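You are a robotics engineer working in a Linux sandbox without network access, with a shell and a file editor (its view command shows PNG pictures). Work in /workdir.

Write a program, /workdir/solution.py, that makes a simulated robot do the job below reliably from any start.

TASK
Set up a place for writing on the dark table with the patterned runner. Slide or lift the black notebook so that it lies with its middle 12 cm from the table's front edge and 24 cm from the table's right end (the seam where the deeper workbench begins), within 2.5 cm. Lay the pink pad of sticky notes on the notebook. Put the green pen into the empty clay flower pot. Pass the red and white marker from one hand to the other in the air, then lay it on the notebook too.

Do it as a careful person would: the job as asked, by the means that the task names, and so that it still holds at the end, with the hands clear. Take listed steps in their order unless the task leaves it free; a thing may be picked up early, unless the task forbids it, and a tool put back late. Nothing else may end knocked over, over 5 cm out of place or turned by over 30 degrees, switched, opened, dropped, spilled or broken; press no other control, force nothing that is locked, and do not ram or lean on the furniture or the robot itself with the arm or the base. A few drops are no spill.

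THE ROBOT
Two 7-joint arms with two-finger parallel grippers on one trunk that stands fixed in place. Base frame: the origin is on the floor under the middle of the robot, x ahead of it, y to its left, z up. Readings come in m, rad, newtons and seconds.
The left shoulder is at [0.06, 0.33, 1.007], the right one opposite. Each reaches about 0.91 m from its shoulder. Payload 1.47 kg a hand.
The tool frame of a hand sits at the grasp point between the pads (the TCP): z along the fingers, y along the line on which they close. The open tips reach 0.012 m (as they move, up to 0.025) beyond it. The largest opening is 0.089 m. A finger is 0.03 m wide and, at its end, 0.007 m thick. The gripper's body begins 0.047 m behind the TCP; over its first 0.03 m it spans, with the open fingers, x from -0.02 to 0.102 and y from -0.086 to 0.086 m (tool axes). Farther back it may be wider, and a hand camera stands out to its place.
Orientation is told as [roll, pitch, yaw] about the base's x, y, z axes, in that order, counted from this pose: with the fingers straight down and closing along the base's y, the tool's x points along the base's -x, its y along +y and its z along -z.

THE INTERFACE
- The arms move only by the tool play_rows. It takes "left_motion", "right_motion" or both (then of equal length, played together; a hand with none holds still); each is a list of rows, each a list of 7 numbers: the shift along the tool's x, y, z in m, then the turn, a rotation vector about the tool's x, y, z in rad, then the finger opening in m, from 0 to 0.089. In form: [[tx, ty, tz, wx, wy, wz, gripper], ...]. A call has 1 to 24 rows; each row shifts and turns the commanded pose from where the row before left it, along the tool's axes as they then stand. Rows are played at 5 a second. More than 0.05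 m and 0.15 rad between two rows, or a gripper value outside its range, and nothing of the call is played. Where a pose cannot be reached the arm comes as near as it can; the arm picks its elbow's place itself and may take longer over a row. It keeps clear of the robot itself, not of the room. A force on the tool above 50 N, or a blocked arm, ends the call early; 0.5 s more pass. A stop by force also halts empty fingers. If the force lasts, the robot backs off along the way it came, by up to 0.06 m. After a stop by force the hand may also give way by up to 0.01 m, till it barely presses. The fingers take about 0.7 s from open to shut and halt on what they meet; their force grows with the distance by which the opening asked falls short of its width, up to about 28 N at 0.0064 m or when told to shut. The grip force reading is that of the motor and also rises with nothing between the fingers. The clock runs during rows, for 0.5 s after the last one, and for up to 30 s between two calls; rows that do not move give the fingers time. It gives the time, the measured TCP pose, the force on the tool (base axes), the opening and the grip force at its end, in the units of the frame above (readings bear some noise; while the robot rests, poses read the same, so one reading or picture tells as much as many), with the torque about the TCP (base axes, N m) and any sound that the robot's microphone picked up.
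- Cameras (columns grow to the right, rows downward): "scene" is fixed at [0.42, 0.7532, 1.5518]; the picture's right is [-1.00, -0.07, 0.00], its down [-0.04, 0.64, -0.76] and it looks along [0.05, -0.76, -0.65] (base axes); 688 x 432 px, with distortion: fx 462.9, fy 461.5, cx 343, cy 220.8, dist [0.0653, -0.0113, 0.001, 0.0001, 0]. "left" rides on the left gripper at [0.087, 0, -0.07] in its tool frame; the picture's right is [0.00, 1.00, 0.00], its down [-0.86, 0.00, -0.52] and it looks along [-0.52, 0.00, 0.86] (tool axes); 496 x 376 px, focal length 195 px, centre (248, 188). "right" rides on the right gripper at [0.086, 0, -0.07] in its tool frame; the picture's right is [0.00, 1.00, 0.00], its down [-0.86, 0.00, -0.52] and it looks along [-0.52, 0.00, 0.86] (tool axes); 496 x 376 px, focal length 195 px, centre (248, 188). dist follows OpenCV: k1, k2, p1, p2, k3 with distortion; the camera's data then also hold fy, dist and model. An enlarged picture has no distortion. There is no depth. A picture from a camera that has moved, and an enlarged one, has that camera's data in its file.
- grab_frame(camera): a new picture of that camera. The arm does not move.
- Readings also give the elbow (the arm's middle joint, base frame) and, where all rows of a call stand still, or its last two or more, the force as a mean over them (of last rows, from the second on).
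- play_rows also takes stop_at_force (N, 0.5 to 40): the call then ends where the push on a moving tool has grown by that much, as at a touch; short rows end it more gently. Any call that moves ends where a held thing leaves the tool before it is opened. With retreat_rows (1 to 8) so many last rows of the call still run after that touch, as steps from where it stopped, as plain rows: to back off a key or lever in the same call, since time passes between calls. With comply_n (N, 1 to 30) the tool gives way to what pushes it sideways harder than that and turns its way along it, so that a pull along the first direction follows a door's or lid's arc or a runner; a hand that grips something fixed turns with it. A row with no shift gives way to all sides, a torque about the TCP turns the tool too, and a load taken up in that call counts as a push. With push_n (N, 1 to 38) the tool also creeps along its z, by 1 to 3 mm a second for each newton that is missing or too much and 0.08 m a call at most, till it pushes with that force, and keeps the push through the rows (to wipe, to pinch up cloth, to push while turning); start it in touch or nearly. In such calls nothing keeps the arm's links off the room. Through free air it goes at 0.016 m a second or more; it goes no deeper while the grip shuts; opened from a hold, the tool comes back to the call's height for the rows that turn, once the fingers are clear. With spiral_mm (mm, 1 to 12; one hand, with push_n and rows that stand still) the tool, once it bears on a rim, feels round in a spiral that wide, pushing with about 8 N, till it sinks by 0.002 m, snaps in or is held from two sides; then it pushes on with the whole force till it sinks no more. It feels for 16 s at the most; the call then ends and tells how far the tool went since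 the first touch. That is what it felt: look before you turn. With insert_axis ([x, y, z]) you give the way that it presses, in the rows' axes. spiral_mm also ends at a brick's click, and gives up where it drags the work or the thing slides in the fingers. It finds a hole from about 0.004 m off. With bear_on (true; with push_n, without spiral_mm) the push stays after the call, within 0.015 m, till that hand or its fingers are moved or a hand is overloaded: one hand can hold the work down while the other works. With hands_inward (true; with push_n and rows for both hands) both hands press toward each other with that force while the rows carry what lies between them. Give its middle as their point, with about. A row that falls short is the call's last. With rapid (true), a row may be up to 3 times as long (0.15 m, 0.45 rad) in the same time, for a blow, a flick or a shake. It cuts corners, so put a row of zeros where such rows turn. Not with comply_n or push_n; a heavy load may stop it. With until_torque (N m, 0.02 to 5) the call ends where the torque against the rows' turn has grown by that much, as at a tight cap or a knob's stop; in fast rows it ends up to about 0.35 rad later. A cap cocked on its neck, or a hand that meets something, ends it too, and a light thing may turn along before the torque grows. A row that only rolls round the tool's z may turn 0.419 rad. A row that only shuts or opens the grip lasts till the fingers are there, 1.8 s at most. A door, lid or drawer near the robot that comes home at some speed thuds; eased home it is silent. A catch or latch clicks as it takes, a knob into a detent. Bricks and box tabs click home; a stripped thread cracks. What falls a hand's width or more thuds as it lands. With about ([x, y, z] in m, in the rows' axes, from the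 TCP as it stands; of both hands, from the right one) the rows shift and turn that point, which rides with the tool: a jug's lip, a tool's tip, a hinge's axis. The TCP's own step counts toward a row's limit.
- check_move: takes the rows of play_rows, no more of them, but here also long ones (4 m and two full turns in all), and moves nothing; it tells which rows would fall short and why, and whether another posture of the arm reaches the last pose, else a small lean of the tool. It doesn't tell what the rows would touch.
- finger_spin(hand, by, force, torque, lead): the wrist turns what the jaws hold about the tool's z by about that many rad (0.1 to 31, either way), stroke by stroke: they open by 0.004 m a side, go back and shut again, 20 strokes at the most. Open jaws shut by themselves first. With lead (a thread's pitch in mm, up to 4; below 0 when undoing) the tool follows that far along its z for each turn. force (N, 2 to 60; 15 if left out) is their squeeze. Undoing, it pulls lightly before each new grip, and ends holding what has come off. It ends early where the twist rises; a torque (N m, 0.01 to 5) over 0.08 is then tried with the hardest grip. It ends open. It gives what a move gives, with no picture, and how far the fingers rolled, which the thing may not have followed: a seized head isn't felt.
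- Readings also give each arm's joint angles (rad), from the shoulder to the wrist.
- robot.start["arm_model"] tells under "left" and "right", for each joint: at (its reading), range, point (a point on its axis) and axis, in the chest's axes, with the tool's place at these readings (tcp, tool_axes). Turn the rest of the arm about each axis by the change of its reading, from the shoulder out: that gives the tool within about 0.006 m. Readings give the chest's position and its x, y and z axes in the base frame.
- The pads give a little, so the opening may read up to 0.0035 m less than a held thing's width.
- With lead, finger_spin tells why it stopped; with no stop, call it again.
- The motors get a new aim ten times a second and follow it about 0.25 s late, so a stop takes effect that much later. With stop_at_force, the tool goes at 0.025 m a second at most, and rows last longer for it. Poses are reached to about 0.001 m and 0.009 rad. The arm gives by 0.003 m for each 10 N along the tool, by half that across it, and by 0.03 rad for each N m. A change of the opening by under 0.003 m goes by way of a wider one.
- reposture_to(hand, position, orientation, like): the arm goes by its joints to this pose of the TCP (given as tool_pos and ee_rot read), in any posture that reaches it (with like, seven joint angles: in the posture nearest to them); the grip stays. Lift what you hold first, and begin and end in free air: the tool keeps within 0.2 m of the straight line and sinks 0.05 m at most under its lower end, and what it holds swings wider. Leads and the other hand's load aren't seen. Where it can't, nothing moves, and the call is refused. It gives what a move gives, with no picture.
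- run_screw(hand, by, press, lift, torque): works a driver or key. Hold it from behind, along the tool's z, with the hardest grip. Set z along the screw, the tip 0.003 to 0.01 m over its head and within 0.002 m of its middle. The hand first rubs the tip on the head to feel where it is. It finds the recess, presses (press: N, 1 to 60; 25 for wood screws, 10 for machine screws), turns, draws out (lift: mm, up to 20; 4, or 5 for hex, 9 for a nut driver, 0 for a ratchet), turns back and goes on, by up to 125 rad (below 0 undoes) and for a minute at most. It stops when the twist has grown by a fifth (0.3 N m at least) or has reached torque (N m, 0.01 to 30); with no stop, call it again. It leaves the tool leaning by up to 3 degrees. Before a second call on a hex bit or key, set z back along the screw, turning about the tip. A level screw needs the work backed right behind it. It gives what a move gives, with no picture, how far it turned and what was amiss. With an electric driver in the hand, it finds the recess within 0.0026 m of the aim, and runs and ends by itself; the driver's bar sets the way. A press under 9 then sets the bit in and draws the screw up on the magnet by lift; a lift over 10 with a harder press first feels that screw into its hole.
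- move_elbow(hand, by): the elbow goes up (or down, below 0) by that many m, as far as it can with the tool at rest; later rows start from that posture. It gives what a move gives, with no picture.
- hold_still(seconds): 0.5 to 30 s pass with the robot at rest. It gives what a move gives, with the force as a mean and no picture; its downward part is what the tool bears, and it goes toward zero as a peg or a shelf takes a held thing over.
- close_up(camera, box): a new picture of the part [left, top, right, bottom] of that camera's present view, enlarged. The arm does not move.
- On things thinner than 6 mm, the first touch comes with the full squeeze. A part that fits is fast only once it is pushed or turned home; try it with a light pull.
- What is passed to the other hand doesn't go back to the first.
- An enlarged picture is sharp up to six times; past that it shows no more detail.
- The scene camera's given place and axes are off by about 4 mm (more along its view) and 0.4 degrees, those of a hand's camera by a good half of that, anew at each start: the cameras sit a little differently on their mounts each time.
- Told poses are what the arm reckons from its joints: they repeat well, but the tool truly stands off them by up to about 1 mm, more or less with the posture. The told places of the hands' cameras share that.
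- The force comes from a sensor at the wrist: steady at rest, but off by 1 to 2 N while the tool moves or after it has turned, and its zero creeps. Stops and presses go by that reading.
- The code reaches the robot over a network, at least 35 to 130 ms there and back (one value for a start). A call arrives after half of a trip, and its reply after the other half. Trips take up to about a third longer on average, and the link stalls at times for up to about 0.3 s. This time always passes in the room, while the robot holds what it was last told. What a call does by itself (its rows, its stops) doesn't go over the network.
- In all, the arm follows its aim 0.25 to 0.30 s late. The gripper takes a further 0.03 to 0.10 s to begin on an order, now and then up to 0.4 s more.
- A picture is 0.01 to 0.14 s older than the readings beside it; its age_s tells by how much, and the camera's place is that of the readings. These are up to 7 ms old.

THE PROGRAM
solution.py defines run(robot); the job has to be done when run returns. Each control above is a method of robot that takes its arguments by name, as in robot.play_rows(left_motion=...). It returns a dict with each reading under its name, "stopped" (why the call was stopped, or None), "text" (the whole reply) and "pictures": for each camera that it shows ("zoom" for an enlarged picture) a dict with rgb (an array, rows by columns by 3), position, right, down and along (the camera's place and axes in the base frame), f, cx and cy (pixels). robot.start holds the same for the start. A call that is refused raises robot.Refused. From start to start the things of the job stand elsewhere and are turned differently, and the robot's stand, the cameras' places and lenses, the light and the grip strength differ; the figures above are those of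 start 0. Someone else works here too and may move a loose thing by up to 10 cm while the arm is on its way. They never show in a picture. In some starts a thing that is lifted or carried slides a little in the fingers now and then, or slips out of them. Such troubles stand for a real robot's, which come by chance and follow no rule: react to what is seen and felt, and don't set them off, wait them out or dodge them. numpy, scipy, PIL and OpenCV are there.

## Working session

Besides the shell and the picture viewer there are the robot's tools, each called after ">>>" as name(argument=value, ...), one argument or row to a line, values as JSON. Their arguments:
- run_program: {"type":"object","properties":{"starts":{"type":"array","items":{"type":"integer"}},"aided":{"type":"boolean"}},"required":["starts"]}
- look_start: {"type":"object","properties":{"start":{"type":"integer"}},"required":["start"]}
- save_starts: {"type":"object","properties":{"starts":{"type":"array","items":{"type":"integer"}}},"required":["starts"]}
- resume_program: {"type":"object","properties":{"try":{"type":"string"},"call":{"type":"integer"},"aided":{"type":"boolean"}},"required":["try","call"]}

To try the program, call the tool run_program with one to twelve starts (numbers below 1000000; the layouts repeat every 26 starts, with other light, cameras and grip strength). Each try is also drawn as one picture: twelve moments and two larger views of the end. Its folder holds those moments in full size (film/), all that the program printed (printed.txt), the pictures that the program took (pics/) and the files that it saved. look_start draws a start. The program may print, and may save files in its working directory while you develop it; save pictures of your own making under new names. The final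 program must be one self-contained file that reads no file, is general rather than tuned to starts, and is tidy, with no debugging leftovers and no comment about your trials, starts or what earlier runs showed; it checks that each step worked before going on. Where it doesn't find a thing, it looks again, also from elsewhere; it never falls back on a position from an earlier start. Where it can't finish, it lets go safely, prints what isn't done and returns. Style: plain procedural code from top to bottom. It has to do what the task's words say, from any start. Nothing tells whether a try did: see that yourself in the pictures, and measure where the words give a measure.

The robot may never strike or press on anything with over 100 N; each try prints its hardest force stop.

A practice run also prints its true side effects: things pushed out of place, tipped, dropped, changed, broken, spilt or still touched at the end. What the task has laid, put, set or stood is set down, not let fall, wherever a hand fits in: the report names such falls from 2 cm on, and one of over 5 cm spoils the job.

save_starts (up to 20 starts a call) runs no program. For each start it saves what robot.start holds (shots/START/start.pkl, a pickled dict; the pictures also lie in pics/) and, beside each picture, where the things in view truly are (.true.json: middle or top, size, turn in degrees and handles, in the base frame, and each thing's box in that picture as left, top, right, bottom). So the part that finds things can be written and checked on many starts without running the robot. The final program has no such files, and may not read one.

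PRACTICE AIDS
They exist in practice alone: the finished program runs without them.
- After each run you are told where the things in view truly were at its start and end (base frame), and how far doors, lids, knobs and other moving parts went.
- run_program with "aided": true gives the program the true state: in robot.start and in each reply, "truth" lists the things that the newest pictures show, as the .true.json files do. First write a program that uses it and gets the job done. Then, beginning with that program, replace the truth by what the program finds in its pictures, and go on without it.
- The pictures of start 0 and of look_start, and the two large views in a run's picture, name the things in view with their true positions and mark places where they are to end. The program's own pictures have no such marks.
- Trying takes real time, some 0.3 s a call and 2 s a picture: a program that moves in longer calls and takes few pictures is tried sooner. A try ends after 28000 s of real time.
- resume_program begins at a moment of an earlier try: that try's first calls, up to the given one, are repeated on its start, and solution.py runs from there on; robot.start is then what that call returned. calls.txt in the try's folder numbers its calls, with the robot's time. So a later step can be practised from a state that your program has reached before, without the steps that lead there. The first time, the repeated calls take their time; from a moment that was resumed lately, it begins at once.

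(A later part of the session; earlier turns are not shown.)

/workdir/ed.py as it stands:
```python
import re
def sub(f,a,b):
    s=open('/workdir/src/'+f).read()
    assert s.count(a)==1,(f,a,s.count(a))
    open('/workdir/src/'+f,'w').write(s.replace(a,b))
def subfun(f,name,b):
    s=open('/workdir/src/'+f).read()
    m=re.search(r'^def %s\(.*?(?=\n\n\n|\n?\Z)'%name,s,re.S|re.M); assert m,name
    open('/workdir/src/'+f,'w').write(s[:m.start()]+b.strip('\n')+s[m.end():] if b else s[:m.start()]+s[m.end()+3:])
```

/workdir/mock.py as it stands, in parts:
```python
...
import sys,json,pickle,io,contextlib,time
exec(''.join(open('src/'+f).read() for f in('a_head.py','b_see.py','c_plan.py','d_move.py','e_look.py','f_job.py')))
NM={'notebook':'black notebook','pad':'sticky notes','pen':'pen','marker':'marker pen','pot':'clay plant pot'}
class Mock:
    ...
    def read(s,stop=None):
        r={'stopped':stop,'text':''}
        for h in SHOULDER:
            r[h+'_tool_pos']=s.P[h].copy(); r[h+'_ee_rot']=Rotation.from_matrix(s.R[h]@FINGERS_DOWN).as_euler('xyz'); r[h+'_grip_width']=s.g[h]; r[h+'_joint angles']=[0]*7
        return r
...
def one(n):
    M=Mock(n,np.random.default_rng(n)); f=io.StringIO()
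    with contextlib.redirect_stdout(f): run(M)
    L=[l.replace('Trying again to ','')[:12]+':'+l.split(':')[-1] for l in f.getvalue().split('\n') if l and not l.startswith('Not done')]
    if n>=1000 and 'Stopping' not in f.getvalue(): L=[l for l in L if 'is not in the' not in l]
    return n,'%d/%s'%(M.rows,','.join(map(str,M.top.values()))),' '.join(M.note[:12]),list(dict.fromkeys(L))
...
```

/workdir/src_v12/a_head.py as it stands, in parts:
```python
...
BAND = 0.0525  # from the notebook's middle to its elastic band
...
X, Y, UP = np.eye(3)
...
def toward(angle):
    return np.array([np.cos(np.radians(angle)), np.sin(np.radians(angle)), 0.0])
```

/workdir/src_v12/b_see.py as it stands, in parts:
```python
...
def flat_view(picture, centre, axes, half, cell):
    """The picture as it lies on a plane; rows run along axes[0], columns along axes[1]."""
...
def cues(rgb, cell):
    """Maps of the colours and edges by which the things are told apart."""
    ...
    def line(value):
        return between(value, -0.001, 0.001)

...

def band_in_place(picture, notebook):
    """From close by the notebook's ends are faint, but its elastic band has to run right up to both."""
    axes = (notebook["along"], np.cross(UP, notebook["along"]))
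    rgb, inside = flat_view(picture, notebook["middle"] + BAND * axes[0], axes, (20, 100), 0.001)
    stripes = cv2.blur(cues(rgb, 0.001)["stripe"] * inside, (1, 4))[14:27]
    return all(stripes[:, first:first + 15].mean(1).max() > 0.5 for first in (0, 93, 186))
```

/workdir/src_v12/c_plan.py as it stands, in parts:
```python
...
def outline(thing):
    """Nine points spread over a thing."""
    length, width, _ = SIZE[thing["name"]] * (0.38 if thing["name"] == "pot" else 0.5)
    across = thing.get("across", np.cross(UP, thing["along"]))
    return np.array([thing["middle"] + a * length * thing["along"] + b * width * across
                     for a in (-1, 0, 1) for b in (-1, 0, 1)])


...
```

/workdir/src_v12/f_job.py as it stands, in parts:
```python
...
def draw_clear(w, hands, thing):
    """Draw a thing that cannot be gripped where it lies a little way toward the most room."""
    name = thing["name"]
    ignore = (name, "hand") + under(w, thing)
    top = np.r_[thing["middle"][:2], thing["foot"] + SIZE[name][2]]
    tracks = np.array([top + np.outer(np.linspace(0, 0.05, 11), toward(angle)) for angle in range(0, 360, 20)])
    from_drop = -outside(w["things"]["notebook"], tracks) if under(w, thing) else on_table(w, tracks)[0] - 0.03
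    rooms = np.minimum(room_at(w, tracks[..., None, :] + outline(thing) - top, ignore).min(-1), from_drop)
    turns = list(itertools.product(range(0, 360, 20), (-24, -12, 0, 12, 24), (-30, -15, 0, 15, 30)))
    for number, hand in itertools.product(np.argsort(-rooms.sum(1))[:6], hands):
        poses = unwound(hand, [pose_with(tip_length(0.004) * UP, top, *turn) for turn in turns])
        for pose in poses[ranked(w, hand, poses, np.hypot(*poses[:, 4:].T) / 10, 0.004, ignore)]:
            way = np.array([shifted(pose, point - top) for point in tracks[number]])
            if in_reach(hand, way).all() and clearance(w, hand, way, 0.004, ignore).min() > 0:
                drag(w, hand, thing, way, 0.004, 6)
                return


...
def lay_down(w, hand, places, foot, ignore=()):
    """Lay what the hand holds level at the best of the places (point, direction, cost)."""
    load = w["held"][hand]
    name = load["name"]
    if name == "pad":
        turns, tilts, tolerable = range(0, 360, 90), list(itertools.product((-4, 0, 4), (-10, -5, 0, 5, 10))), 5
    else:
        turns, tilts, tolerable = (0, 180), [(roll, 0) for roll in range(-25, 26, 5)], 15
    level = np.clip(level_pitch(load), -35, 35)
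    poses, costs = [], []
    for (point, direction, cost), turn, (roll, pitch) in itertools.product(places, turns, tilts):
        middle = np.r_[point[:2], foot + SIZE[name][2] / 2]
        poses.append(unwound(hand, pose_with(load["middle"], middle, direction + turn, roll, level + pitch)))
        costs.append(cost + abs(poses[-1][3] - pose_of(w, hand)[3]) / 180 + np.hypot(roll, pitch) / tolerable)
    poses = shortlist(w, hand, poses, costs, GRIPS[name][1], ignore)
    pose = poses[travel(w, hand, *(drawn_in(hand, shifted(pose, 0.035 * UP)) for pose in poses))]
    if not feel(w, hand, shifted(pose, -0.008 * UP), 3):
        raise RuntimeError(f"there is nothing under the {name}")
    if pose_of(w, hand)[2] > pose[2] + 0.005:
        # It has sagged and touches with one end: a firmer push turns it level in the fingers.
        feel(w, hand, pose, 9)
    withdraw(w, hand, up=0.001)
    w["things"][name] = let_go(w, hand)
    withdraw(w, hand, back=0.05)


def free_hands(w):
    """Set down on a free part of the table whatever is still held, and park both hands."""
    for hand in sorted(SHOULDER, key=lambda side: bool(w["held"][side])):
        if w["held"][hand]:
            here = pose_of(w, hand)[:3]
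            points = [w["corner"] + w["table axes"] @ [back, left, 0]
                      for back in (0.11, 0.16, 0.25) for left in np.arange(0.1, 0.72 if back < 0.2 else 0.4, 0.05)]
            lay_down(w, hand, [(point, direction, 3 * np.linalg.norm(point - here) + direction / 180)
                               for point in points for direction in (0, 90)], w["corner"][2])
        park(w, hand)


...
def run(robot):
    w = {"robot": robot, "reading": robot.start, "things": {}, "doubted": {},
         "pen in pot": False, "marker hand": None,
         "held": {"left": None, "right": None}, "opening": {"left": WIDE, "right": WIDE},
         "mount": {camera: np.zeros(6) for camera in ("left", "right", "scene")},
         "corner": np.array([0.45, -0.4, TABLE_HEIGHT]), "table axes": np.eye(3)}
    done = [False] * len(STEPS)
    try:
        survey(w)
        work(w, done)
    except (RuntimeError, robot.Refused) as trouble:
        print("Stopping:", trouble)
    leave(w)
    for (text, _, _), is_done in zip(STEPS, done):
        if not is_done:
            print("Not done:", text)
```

View /tmp/b1.png

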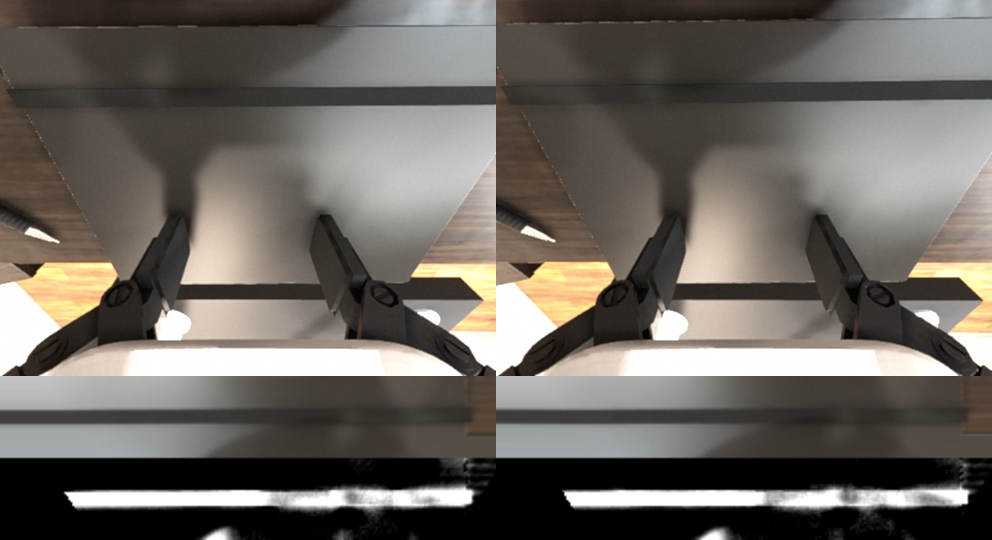

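```bash
cd /workdir && cat > /tmp/e2.py <<'EOF'
import sys; sys.path.insert(0,'/workdir')
from ed import *
subfun('b_see.py','band_in_place','''def band_in_place(picture, notebook):
    """From close by the notebook's ends are faint, but its elastic band has to run right up to both."""
    axes = (notebook["along"], np.cross(UP, notebook["along"]))
    rgb, inside = flat_view(picture, notebook["middle"] + BAND * axes[0], axes, (20, 100), 0.001)
    stripes = cv2.blur(cues(rgb, 0.001)["stripe"], (1, 4))[14:27, inside[20]]
    if stripes.shape[1] < 175:
        return False
    return all(part.mean(1).max() > 0.5 for part in (stripes[:, :15], stripes[:, 88:103], stripes[:, -15:]))
''')
sub('f_job.py','np.arange(0.1, 0.72 if','np.arange(0.15, 0.72 if')
EOF
python3 /tmp/e2.py; ./build.sh; export OMP_NUM_THREADS=1 OPENBLAS_NUM_THREADS=1; time python3 mock.py 'range(1000,1160)' 2>&1 | cut -c1-420
```

```text
1449 solution.py
1001 720/0,25,47 pot@0.22,0.36 +lpad(89,0,0) -lpad(0,0,0) +lpen(223,0,6) -lpen(120,0,72) +rmar(205,0,6) sag +lmar(194,50,0) -rmar(195,-49,32) slip0.20@0.04,0.51 +lmar(173,0,0) -lmar(195,20,0) pass the mar: left  noway (0.65,-0.18,1.12,194,50,0) (0.59,-0.18,0.98,0,-20,0)
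1003 673/0,21 pad@0.12,0.68 +lpad(85,0,0) -lpad(89,0,0) +lpen(162,0,6) slip0.13@0.34,0.42 put the pen : the pen is not in the left hand put the pen : the pen could not be gripped where it lay Stopping: th: the pen could not be gripped where it lay
1008 1073/0,37,74 pad@0.28,0.53 +lpad(188,0,13) -lpad(180,0,13) +lpen(85,0,0) slip0.10@0.20,0.48 +lpen(315,0,0) slip0.19@0.26,0.44 +lpen(22,-8,-35) sag -lpen(120,0,44) +rmar(50,0,-7) sag pass the mar: the hands have no place to meet
1012 1117/0,39,29 marker@0.33,0.22 +lpad(270,0,-6) -lpad(270,0,-6) +lpen(252,0,6) slip0.17@0.31,0.49 drag +lpen(174,4,28) sag -lpen(180,0,28) +lpen(179,0,7) -lpen(120,0,72) +rmar(78,-15,-7) put the pen : the pen could not be gripped where it lay put the pen : the left hand cannot get over the pot
1013 1172/0,75,28 notebook@0.06,0.44 +lpad(86,0,0) -lpad(90,0,0) +lpen(245,0,6) slip0.09@0.23,0.28 +rpen(118,-3,-14) sag slip0.14@0.26,0.25 +rpen(347,12,0) sag -rpen(270,0,25) +lpen(270,0,0) put the pen : right noway (0.66,0.06,1.05,340,0,-64) (0.68,-0.10,1.06,70,0,-44)
1026 1143/0,30,82 marker@0.27,0.10 +lpad(166,0,6) -lpad(180,0,6) +lpen(300,0,0) slip0.10@0.18,0.52 +lpen(326,-3,-7) slip0.04@0.06,0.50 +lpen(65,0,0) -lpen(120,0,68) +rmar(347,-3,-6) sag -rmar(90,0,-32) pass the mar: the hands have no place to meet
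1028 1053/0,26,100 pen@0.13,0.72 +lpad(180,0,0) -lpad(180,0,0) +lpen(282,0,0) -lpen(120,0,68) +rmar(360,9,-27) sag slip0.10@0.19,0.19 +rmar(99,0,0) sag slip0.11@0.12,0.16 +rmar(351,0,0) pass the mar: the hands have no place to meet
1041 633/0,14 pot@0.30,0.38 +lpad(82,0,0) -lpad(90,0,0) +lpen(119,0,0) slip0.19@0.36,0.36 put the pen : the pen is not in the left hand put the pen : the pen could not be gripped where it lay Stopping: th: the pen could not be gripped where it lay
1042 994/0,32,55 marker@0.17,0.20 +lpad(268,0,-7) -lpad(269,0,-7) +lpen(345,-3,0) slip0.04@0.10,0.62 +lpen(191,0,0) sag slip0.17@0.19,0.50 +lpen(0,-3,-14) -lpen(120,0,56) +rmar(84,0,0) -rmar(90,0,0) pass the mar: the marker is not to be seen in the right hand
1043 801/0,25 marker@0.20,0.27 +lpad(258,0,0) -lpad(269,0,0) +lpen(239,0,7) -lpen(120,0,72) pass the mar: a finger met something beside the marker Stopping: a : a finger met something beside the marker
1054 1130/0,29,89 pad@0.23,0.53 +lpad(270,0,-14) slip0.06@0.12,0.32 +rpad(165,0,0) -rpad(180,0,0) +lpen(282,0,0) slip0.12@0.21,0.53 +lpen(283,0,0) sag -lpen(119,0,48) +rmar(360,9,-27) sag pass the mar: the hands have no place to meet
1060 771/0,26,72 notebook@0.05,0.56 +lpad(98,0,0) -lpad(90,0,0) +lpen(86,0,0) -lpen(120,0,68) +rmar(51,0,-6) sag -rmar(89,0,-32) +rmar(90,0,0) +lmar(180,49,0) -rmar(180,-49,0) -lmar(180,19,0) pass the mar: the hands have no place to meet
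1064 858/0,25,66 pot@0.22,0.40 +lpad(180,0,0) -lpad(180,0,0) +lpen(252,0,7) -lpen(119,0,72) +rmar(79,-12,-6) sag -rmar(89,0,-32) +rmar(90,0,0) +lmar(180,49,0) -rmar(180,-49,0) -lmar(180,19,0) pass the mar: the hands have no place to meet
1071 498/0,24 marker@0.30,0.29 +lpad(275,0,-6) -lpad(269,0,-7) +lpen(199,0,0) slip0.12@0.24,0.37 put the pen : the pen is not in the left hand put the pen : the pen could not be gripped where it lay Stopping: th: the pen could not be gripped where it lay
1077 918/0,27,37 marker@0.28,0.21 +lpad(69,0,0) -lpad(90,0,0) +lpen(139,0,-6) slip0.07@0.20,0.45 +lpen(248,0,0) slip0.04@0.19,0.44 +lpen(229,0,0) -lpen(110,0,68) +rmar(31,2,-6) -rmar(90,0,-7) +rmar(89,0,0) pass the mar: right noway (0.70,-0.21,0.96,31,3,-6) (0.62,-0.21,1.07,180,-50,-7)
1080 918/0,26,55 marker@0.20,0.28 +lpad(180,0,0) -lpad(180,0,0) +lpen(282,0,0) -lpen(119,0,68) +rmar(180,-5,6) sag -rmar(180,-4,6) +lmar(177,0,0) slip0.11@0.10,0.54 +lmar(165,2,13) +rmar(179,-50,0) pass the mar: the marker is not to be seen in the right hand
1095 813/0,50,18 notebook@0.07,0.44 +lpad(258,0,0) -lpad(270,0,0) +lpen(239,0,7) slip0.16@0.18,0.38 +rpen(352,0,-13) sag slip0.02@0.13,0.38 +rpen(355,-3,0) -rpen(239,0,63) +rmar(80,0,0) +lmar(195,50,0) put the pen : right noway (0.59,-0.05,0.96,352,0,-13) (0.62,-0.09,1.05,240,0,56)
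1105 880/0,25,13 pot@0.21,0.39 +lpad(180,0,0) -lpad(180,0,0) +lpen(223,0,6) -lpen(119,0,72) +rmar(205,0,6) +lmar(194,50,0) -rmar(195,-50,6) slip0.19@0.18,0.23 +lmar(191,11,21) slip0.05@0.12,0.20 +lmar(177,3,21) pass the mar: left  noway (0.65,-0.18,1.07,194,50,0) (0.59,-0.18,0.98,0,-20,0)
1108 293/0 pot@0.30,0.45 +lpad(249,0,-7) slip0.01@0.22,0.56 +lpad(248,0,0) slip0.06@0.10,0.34 lay the pad : the pad is not in the left hand lay the pad : the pad could not be gripped where it lay Stopping: th: the pad could not be gripped where it lay
1118 948/0,77,46 pot@0.21,0.35 +lpad(91,0,6) -lpad(0,0,6) +lpen(40,0,0) slip0.08@0.17,0.31 +rpen(129,0,-20) -rpen(240,0,48) +rmar(65,3,6) -rmar(90,0,6) +rmar(89,0,0) slip0.10@0.25,0.21 +rmar(83,3,0) pass the mar: right noway (0.69,-0.18,0.96,64,2,7) (0.62,-0.21,1.07,180,-50,6)
1120 948/0,23,66 marker@0.16,0.20 +lpad(268,0,-7) slip0.06@0.07,0.45 +lpad(-18,0,-14) -lpad(-20,0,-14) +lpen(345,-3,0) sag -lpen(119,0,43) +rmar(83,0,0) -rmar(90,0,0) +rmar(90,0,0) sag pass the mar: the marker is not to be seen in the right hand
1131 847/0,25,39 pad@0.28,0.55 drag +lpad(179,3,21) -lpad(180,0,21) +lpen(222,0,7) slip0.04@0.09,0.69 +lpen(234,0,6) -lpen(119,0,72) +rmar(204,0,7) sag +lmar(194,49,0) -rmar(195,-49,32) lay the pad : the pad could not be gripped where it lay
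1132 562/0,22 pot@0.22,0.45 +lpad(270,0,-6) -lpad(270,0,-6) +lpen(282,0,0) slip0.13@0.28,0.49 +lpen(263,8,-14) sag -lpen(263,7,-14) put the pen : the pen is not in the left hand put the pen : left  noway (0.73,0.15,0.97,263,7,-14) (0.62,0.15,0.97,120,7,-14) slide the no: left  noway (0.73,0.15,0.97,263,7,-14) (0.61,0.26,0.97,270,0,-14) Stopping: le: left  noway (0.73,0.15,0.97,263,7,-14) (0.61,0.26,0.97,270,0,-14)
1134 781/0,22,65 marker@0.32,0.11 +lpad(160,0,0) -lpad(180,0,0) +lpen(187,0,0) -lpen(300,0,-68) +rmar(65,-5,-14) sag -rmar(90,0,-34) +rmar(90,0,0) sag +lmar(165,49,0) -rmar(165,-49,-25) pass the mar: the hands have no place to meet
1138 1052/0,54,30 pen@0.09,0.71 +lpad(98,0,0) -lpad(90,0,0) +lpen(86,0,0) slip0.15@0.16,0.46 +lpen(151,-4,6) sag slip0.08@0.27,0.43 +lpen(322,-3,-13) -lpen(269,0,-13) +lpen(269,0,0) sag put the pen : left  noway (0.73,0.07,0.96,322,-4,-13) (0.71,0.07,1.05,120,0,56)
1147 975/0,68,18 pad@0.30,0.53 drag +lpad(258,0,-7) slip0.01@0.25,0.55 +lpad(262,0,-7) -lpad(269,0,-6) +lpen(239,0,7) sag slip0.14@0.28,0.36 drag +rpen(343,-12,-41) -rpen(239,0,28) lay the pad : the pad could not be gripped where it lay put the pen : the pen could not be gripped where it lay
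real	8m27.744s
user	16m36.322s
sys	0m5.472s
```

```bash
cd /workdir && cat > /tmp/m1.py <<'EOF'
import sys; sys.path.insert(0,'/workdir')
import mock as m, numpy as np
from PIL import Image, ImageDraw
S={}
_leave=m.leave
def leave(w): S['w']=w; S['T']={k:dict(t) for k,t in w['robot'].T.items()}; _leave(w)
m.leave=leave
ns=eval(sys.argv[1]); im=Image.new('RGB',(450*2,260*((len(ns)+1)//2)),'white'); d=ImageDraw.Draw(im)
for i,n in enumerate(ns):
    r=m.one(n); w=S['w']
    def P(p): c=p-w['corner']; return (i%2*450+430-c[1]*500,i//2*260+240-c[0]*500)
    d.line([P(w['corner']),P(w['corner']+[0,.84,0])],'black'); d.line([P(w['corner']+[.365,0,0]),P(w['corner']+[.365,.49,0])],'grey'); d.text(P(w['corner']+[.45,.8,0]),str(n),'black')
    for k,t in S['T'].items():
        o=[t['middle']+.055*m.toward(a) for a in range(0,360,20)] if k=='pot' else m.outline(t)[[0,2,8,6]]
        d.polygon([P(p) for p in o],outline={'pen':'green','pad':'magenta','marker':'red','pot':'brown'}.get(k,'black'))
    print(n,{k:(np.round(t['middle']-w['corner'],3).tolist(),round(t['foot'],3)) for k,t in w['things'].items()})
im.save('/tmp/m1.png')
EOF
export OMP_NUM_THREADS=1 OPENBLAS_NUM_THREADS=1; python3 /tmp/m1.py '[1003,1041,1043,1071,1108,1132,2041]'
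```

```text
1003 {'notebook': ([0.122, 0.234, 0.017], np.float64(0.9)), 'marker': ([0.269, 0.297, 0.009], np.float64(0.9)), 'pot': ([0.283, 0.451, 0.099], np.float64(0.9)), 'pad': ([0.099, 0.287, 0.026], np.float64(0.918)), 'pen': ([0.338, 0.423, 0.005], np.float64(0.9))}
1041 {'notebook': ([0.122, 0.234, 0.017], np.float64(0.9)), 'marker': ([0.292, 0.187, 0.009], np.float64(0.9)), 'pot': ([0.298, 0.377, 0.099], np.float64(0.9)), 'pad': ([0.117, 0.284, 0.026], np.float64(0.918)), 'pen': ([0.364, 0.361, 0.005], np.float64(0.9))}
1043 {'notebook': ([0.122, 0.234, 0.017], np.float64(0.9)), 'marker': ([0.197, 0.275, 0.009], np.float64(0.9)), 'pot': ([0.224, 0.434, 0.099], np.float64(0.9)), 'pad': ([0.099, 0.287, 0.026], np.float64(0.918))}
1071 {'notebook': ([0.122, 0.234, 0.017], np.float64(0.9)), 'marker': ([0.298, 0.293, 0.009], np.float64(0.9)), 'pot': ([0.25, 0.42, 0.099], np.float64(0.9)), 'pad': ([0.117, 0.284, 0.026], np.float64(0.918)), 'pen': ([0.239, 0.37, 0.005], np.float64(0.9))}
1108 {'notebook': ([0.122, 0.234, 0.017], np.float64(0.9)), 'pen': ([0.149, 0.734, 0.005], np.float64(0.9)), 'marker': ([0.267, 0.083, 0.009], np.float64(0.9)), 'pot': ([0.295, 0.447, 0.099], np.float64(0.9)), 'pad': ([0.098, 0.341, 0.008], np.float64(0.9))}
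1132 {'notebook': ([0.124, 0.235, 0.017], np.float64(0.9)), 'marker': ([0.283, 0.314, 0.009], np.float64(0.9)), 'pot': ([0.22, 0.453, 0.099], np.float64(0.9)), 'pad': ([0.119, 0.285, 0.026], np.float64(0.918))}
2041 {'notebook': ([0.122, 0.234, 0.017], np.float64(0.9)), 'marker': ([0.276, 0.239, 0.009], np.float64(0.9)), 'pot': ([0.206, 0.457, 0.099], np.float64(0.9)), 'pad': ([0.117, 0.284, 0.026], np.float64(0.918)), 'pen': ([0.3, 0.395, 0.005], np.float64(0.9))}
```

View /tmp/m1.png

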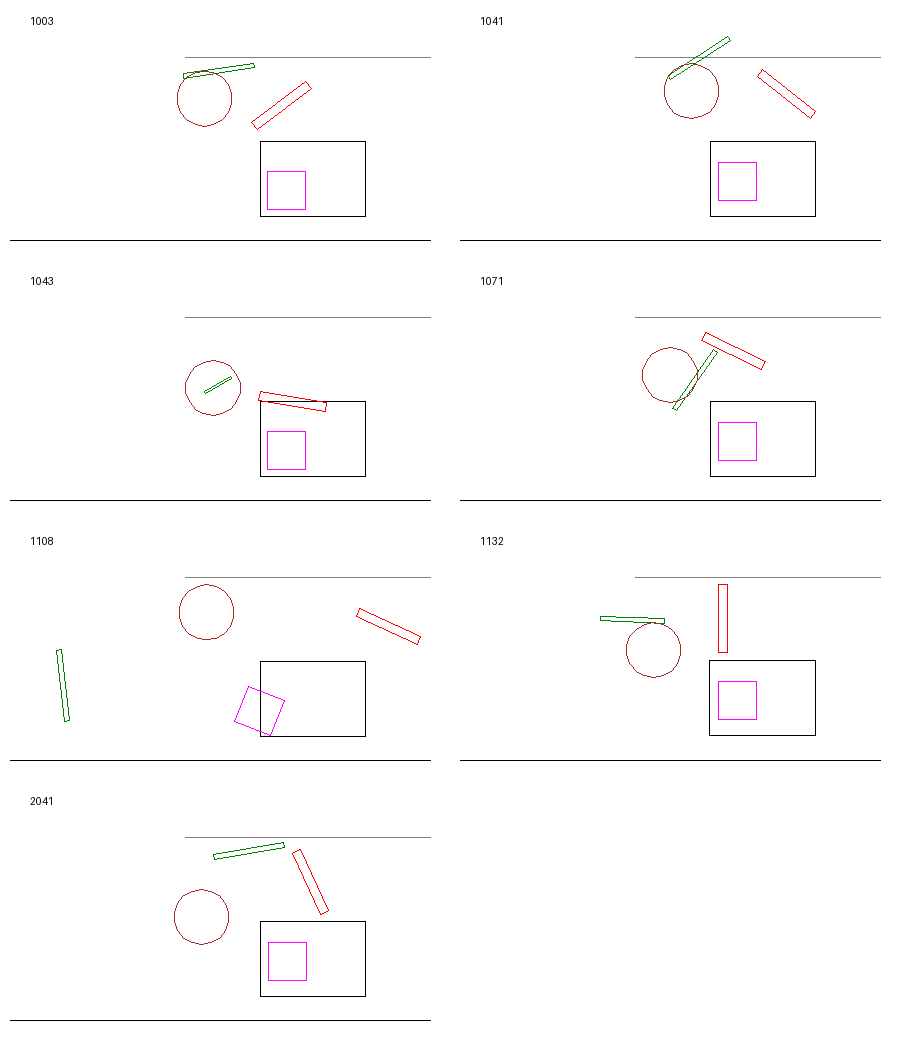

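```bash
cd /workdir && cat > /tmp/s1.py <<'EOF'
import glob,re
for d in sorted(glob.glob('runs/0*')):
    try: L=open(d+'/log.txt').read().split('\n')
    except: continue
    t=0; t0=None; last=-99; pos=None; ev=[]
    for i,l in enumerate(L):
        s=l.strip()
        m=re.match(r'#\d+ t ([\d.]+) (\[.*?\])',s)
        if m: t=float(m.group(1)); pos=m.group(2)
        if s.startswith('take_hold'): t0=t+1.6; what=s.split()[1:3]
        if s.startswith('!!') and 'is not in the' in s:
            if i-last>12: ev.append('%s %.1fs at %s | %s'%(what,t-t0,pos,L[i-1].strip()[:70]))
            last=i
    for e in ev: print(d[5:],e)
EOF
python3 /tmp/s1.py
```

```text
007_start0 ['left', '{pen'] 4.9s at [0.5191, 0.3089, 1.1339] | TRUE pen [0.612, 0.346, 0.905] 41.0 179
008_start3 ['left', '{marker'] 3.7s at [0.5429, -0.3423, 1.0845] | -> False
008_start4 ['left', '{pad'] 3.9s at [0.6674, 0.119, 1.0378] | TRUE pad [0.69, 0.194, 0.905] 172.0 0 INHAND [ 77  13 122]
008_start4 ['left', '{pen'] 2.2s at [0.6341, 0.3778, 0.9676] | TRUE pen [0.643, 0.34, 0.906] -71.0 90 INHAND [ 4  3 39]
008_start4 ['left', '{pad'] 3.9s at [0.6077, -0.0955, 0.9623] | TRUE pad [0.617, -0.104, 0.923] 178.0 0 INHAND [-12   9  21]
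009_start7 ['left', '{pad'] 6.8s at [0.5114, -0.0878, 1.0983] | TRUE pad [0.535, -0.072, 0.918] 7.0 20 INHAND [-16 -23 169]
010_start0 ['right', '{marker'] 5.3s at [0.6085, -0.1772, 1.0069] | TRUE marker [0.703, -0.139, 0.908] -55.0 162 INHAND [ 21 -23 113]
010_start7 ['left', '{pad'] 7.6s at [0.4519, -0.1265, 0.9672] | TRUE pad [0.441, -0.125, 0.919] 0.0 22 INHAND [-1 11 38]
010_start7 ['right', '{marker'] 4.5s at [0.6392, -0.2605, 0.9831] | TRUE marker [0.661, -0.252, 0.909] -125.0 18 INHAND [29  1 60]
011_start14 ['right', '{marker'] 4.2s at [0.6815, -0.1156, 1.0323] | TRUE marker [0.718, -0.068, 0.909] -177.0 18 INHAND [65 38 83]
011_start17 ['left', '{pen'] 2.6s at [0.5919, 0.2537, 0.9619] | TRUE pen [0.594, 0.292, 0.905] 87.0 18 INHAND [10  1 34]
011_start17 ['left', '{pen'] 3.9s at [0.5897, 0.2513, 1.0646] | TRUE pen [0.589, 0.292, 0.906] 84.0 72 INHAND [ 20   3 135]
011_start22 ['left', '{pen'] 3.7s at [0.6051, 0.2953, 1.0921] | TRUE pen [0.575, 0.286, 0.905] 10.0 0 INHAND [  7   3 166]
011_start23 ['left', '{pen'] 2.2s at [0.5208, 0.3952, 0.9601] | TRUE pen [0.553, 0.376, 0.905] -29.0 18 INHAND [ 4 -1 34]
011_start23 ['left', '{pen'] 11.0s at [0.6156, 0.0621, 1.175] | TRUE pen [0.524, 0.043, 0.017] 58.0 109 INHAND [-227   92 1106]
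012_start11 ['left', '{pad'] 2.3s at [0.6614, 0.1823, 0.9533] | TRUE pad [0.661, 0.183, 0.905] -21.0 0 INHAND [ 1 -1 38]
012_start13 ['left', '{pen'] 5.0s at [0.6831, 0.2065, 0.9617] | TRUE pen [0.621, 0.259, 0.906] 163.0 108 INHAND [-45  14  29]
012_start25 ['left', '{pen'] 4.1s at [0.6046, 0.2694, 0.9619] | TRUE pen [0.566, 0.32, 0.906] -141.0 90 INHAND [  1 -53  35]
```

```bash
cd /workdir && cat > /tmp/e3.py <<'EOF'
import sys; sys.path.insert(0,'/workdir')
from ed import *
sub('f_job.py','''    turns = list(itertools.product(range(0, 360, 20), (-24,''','''    if name == "pad":
        ignore += ("notebook",)  # it may be leaning on the notebook's edge
    turns = list(itertools.product(range(0, 360, 20), (-24,''')
sub('f_job.py','''    except (RuntimeError, robot.Refused) as trouble:
        print("Stopping:", trouble)''','''    except Exception as trouble:  # whatever it is, the hands have to let go safely
        print("Stopping:", trouble)''')
sub('f_job.py','''"scene")},
         "corner"''','''"scene")},
         # Until the survey has measured it, the corner only serves to keep the hands high over the table.
         "corner"''')
EOF
python3 /tmp/e3.py; ./build.sh; export OMP_NUM_THREADS=1 OPENBLAS_NUM_THREADS=1; python3 mock.py '[1108,3]' v
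```

```text
1452 solution.py
1108 820/0,27,16 pot@0.30,0.45 +lpad(249,0,-7) slip0.01@0.22,0.56 +lpad(248,0,0) slip0.06@0.10,0.34 drag +lpad(248,0,-6) -lpad(270,0,-7) +lpen(187,0,0) -lpen(300,0,-68) +rmar(245,3,0) +lmar(179,49,0) lay the pad : the pad could not be gripped where it lay
3 578/0,25,18 +lpad(258,0,0) -lpad(269,0,0) +lpen(239,0,7) -lpen(119,0,71) +rmar(80,0,0) +lmar(194,50,0) -rmar(194,-49,0) -lmar(194,25,0)
```

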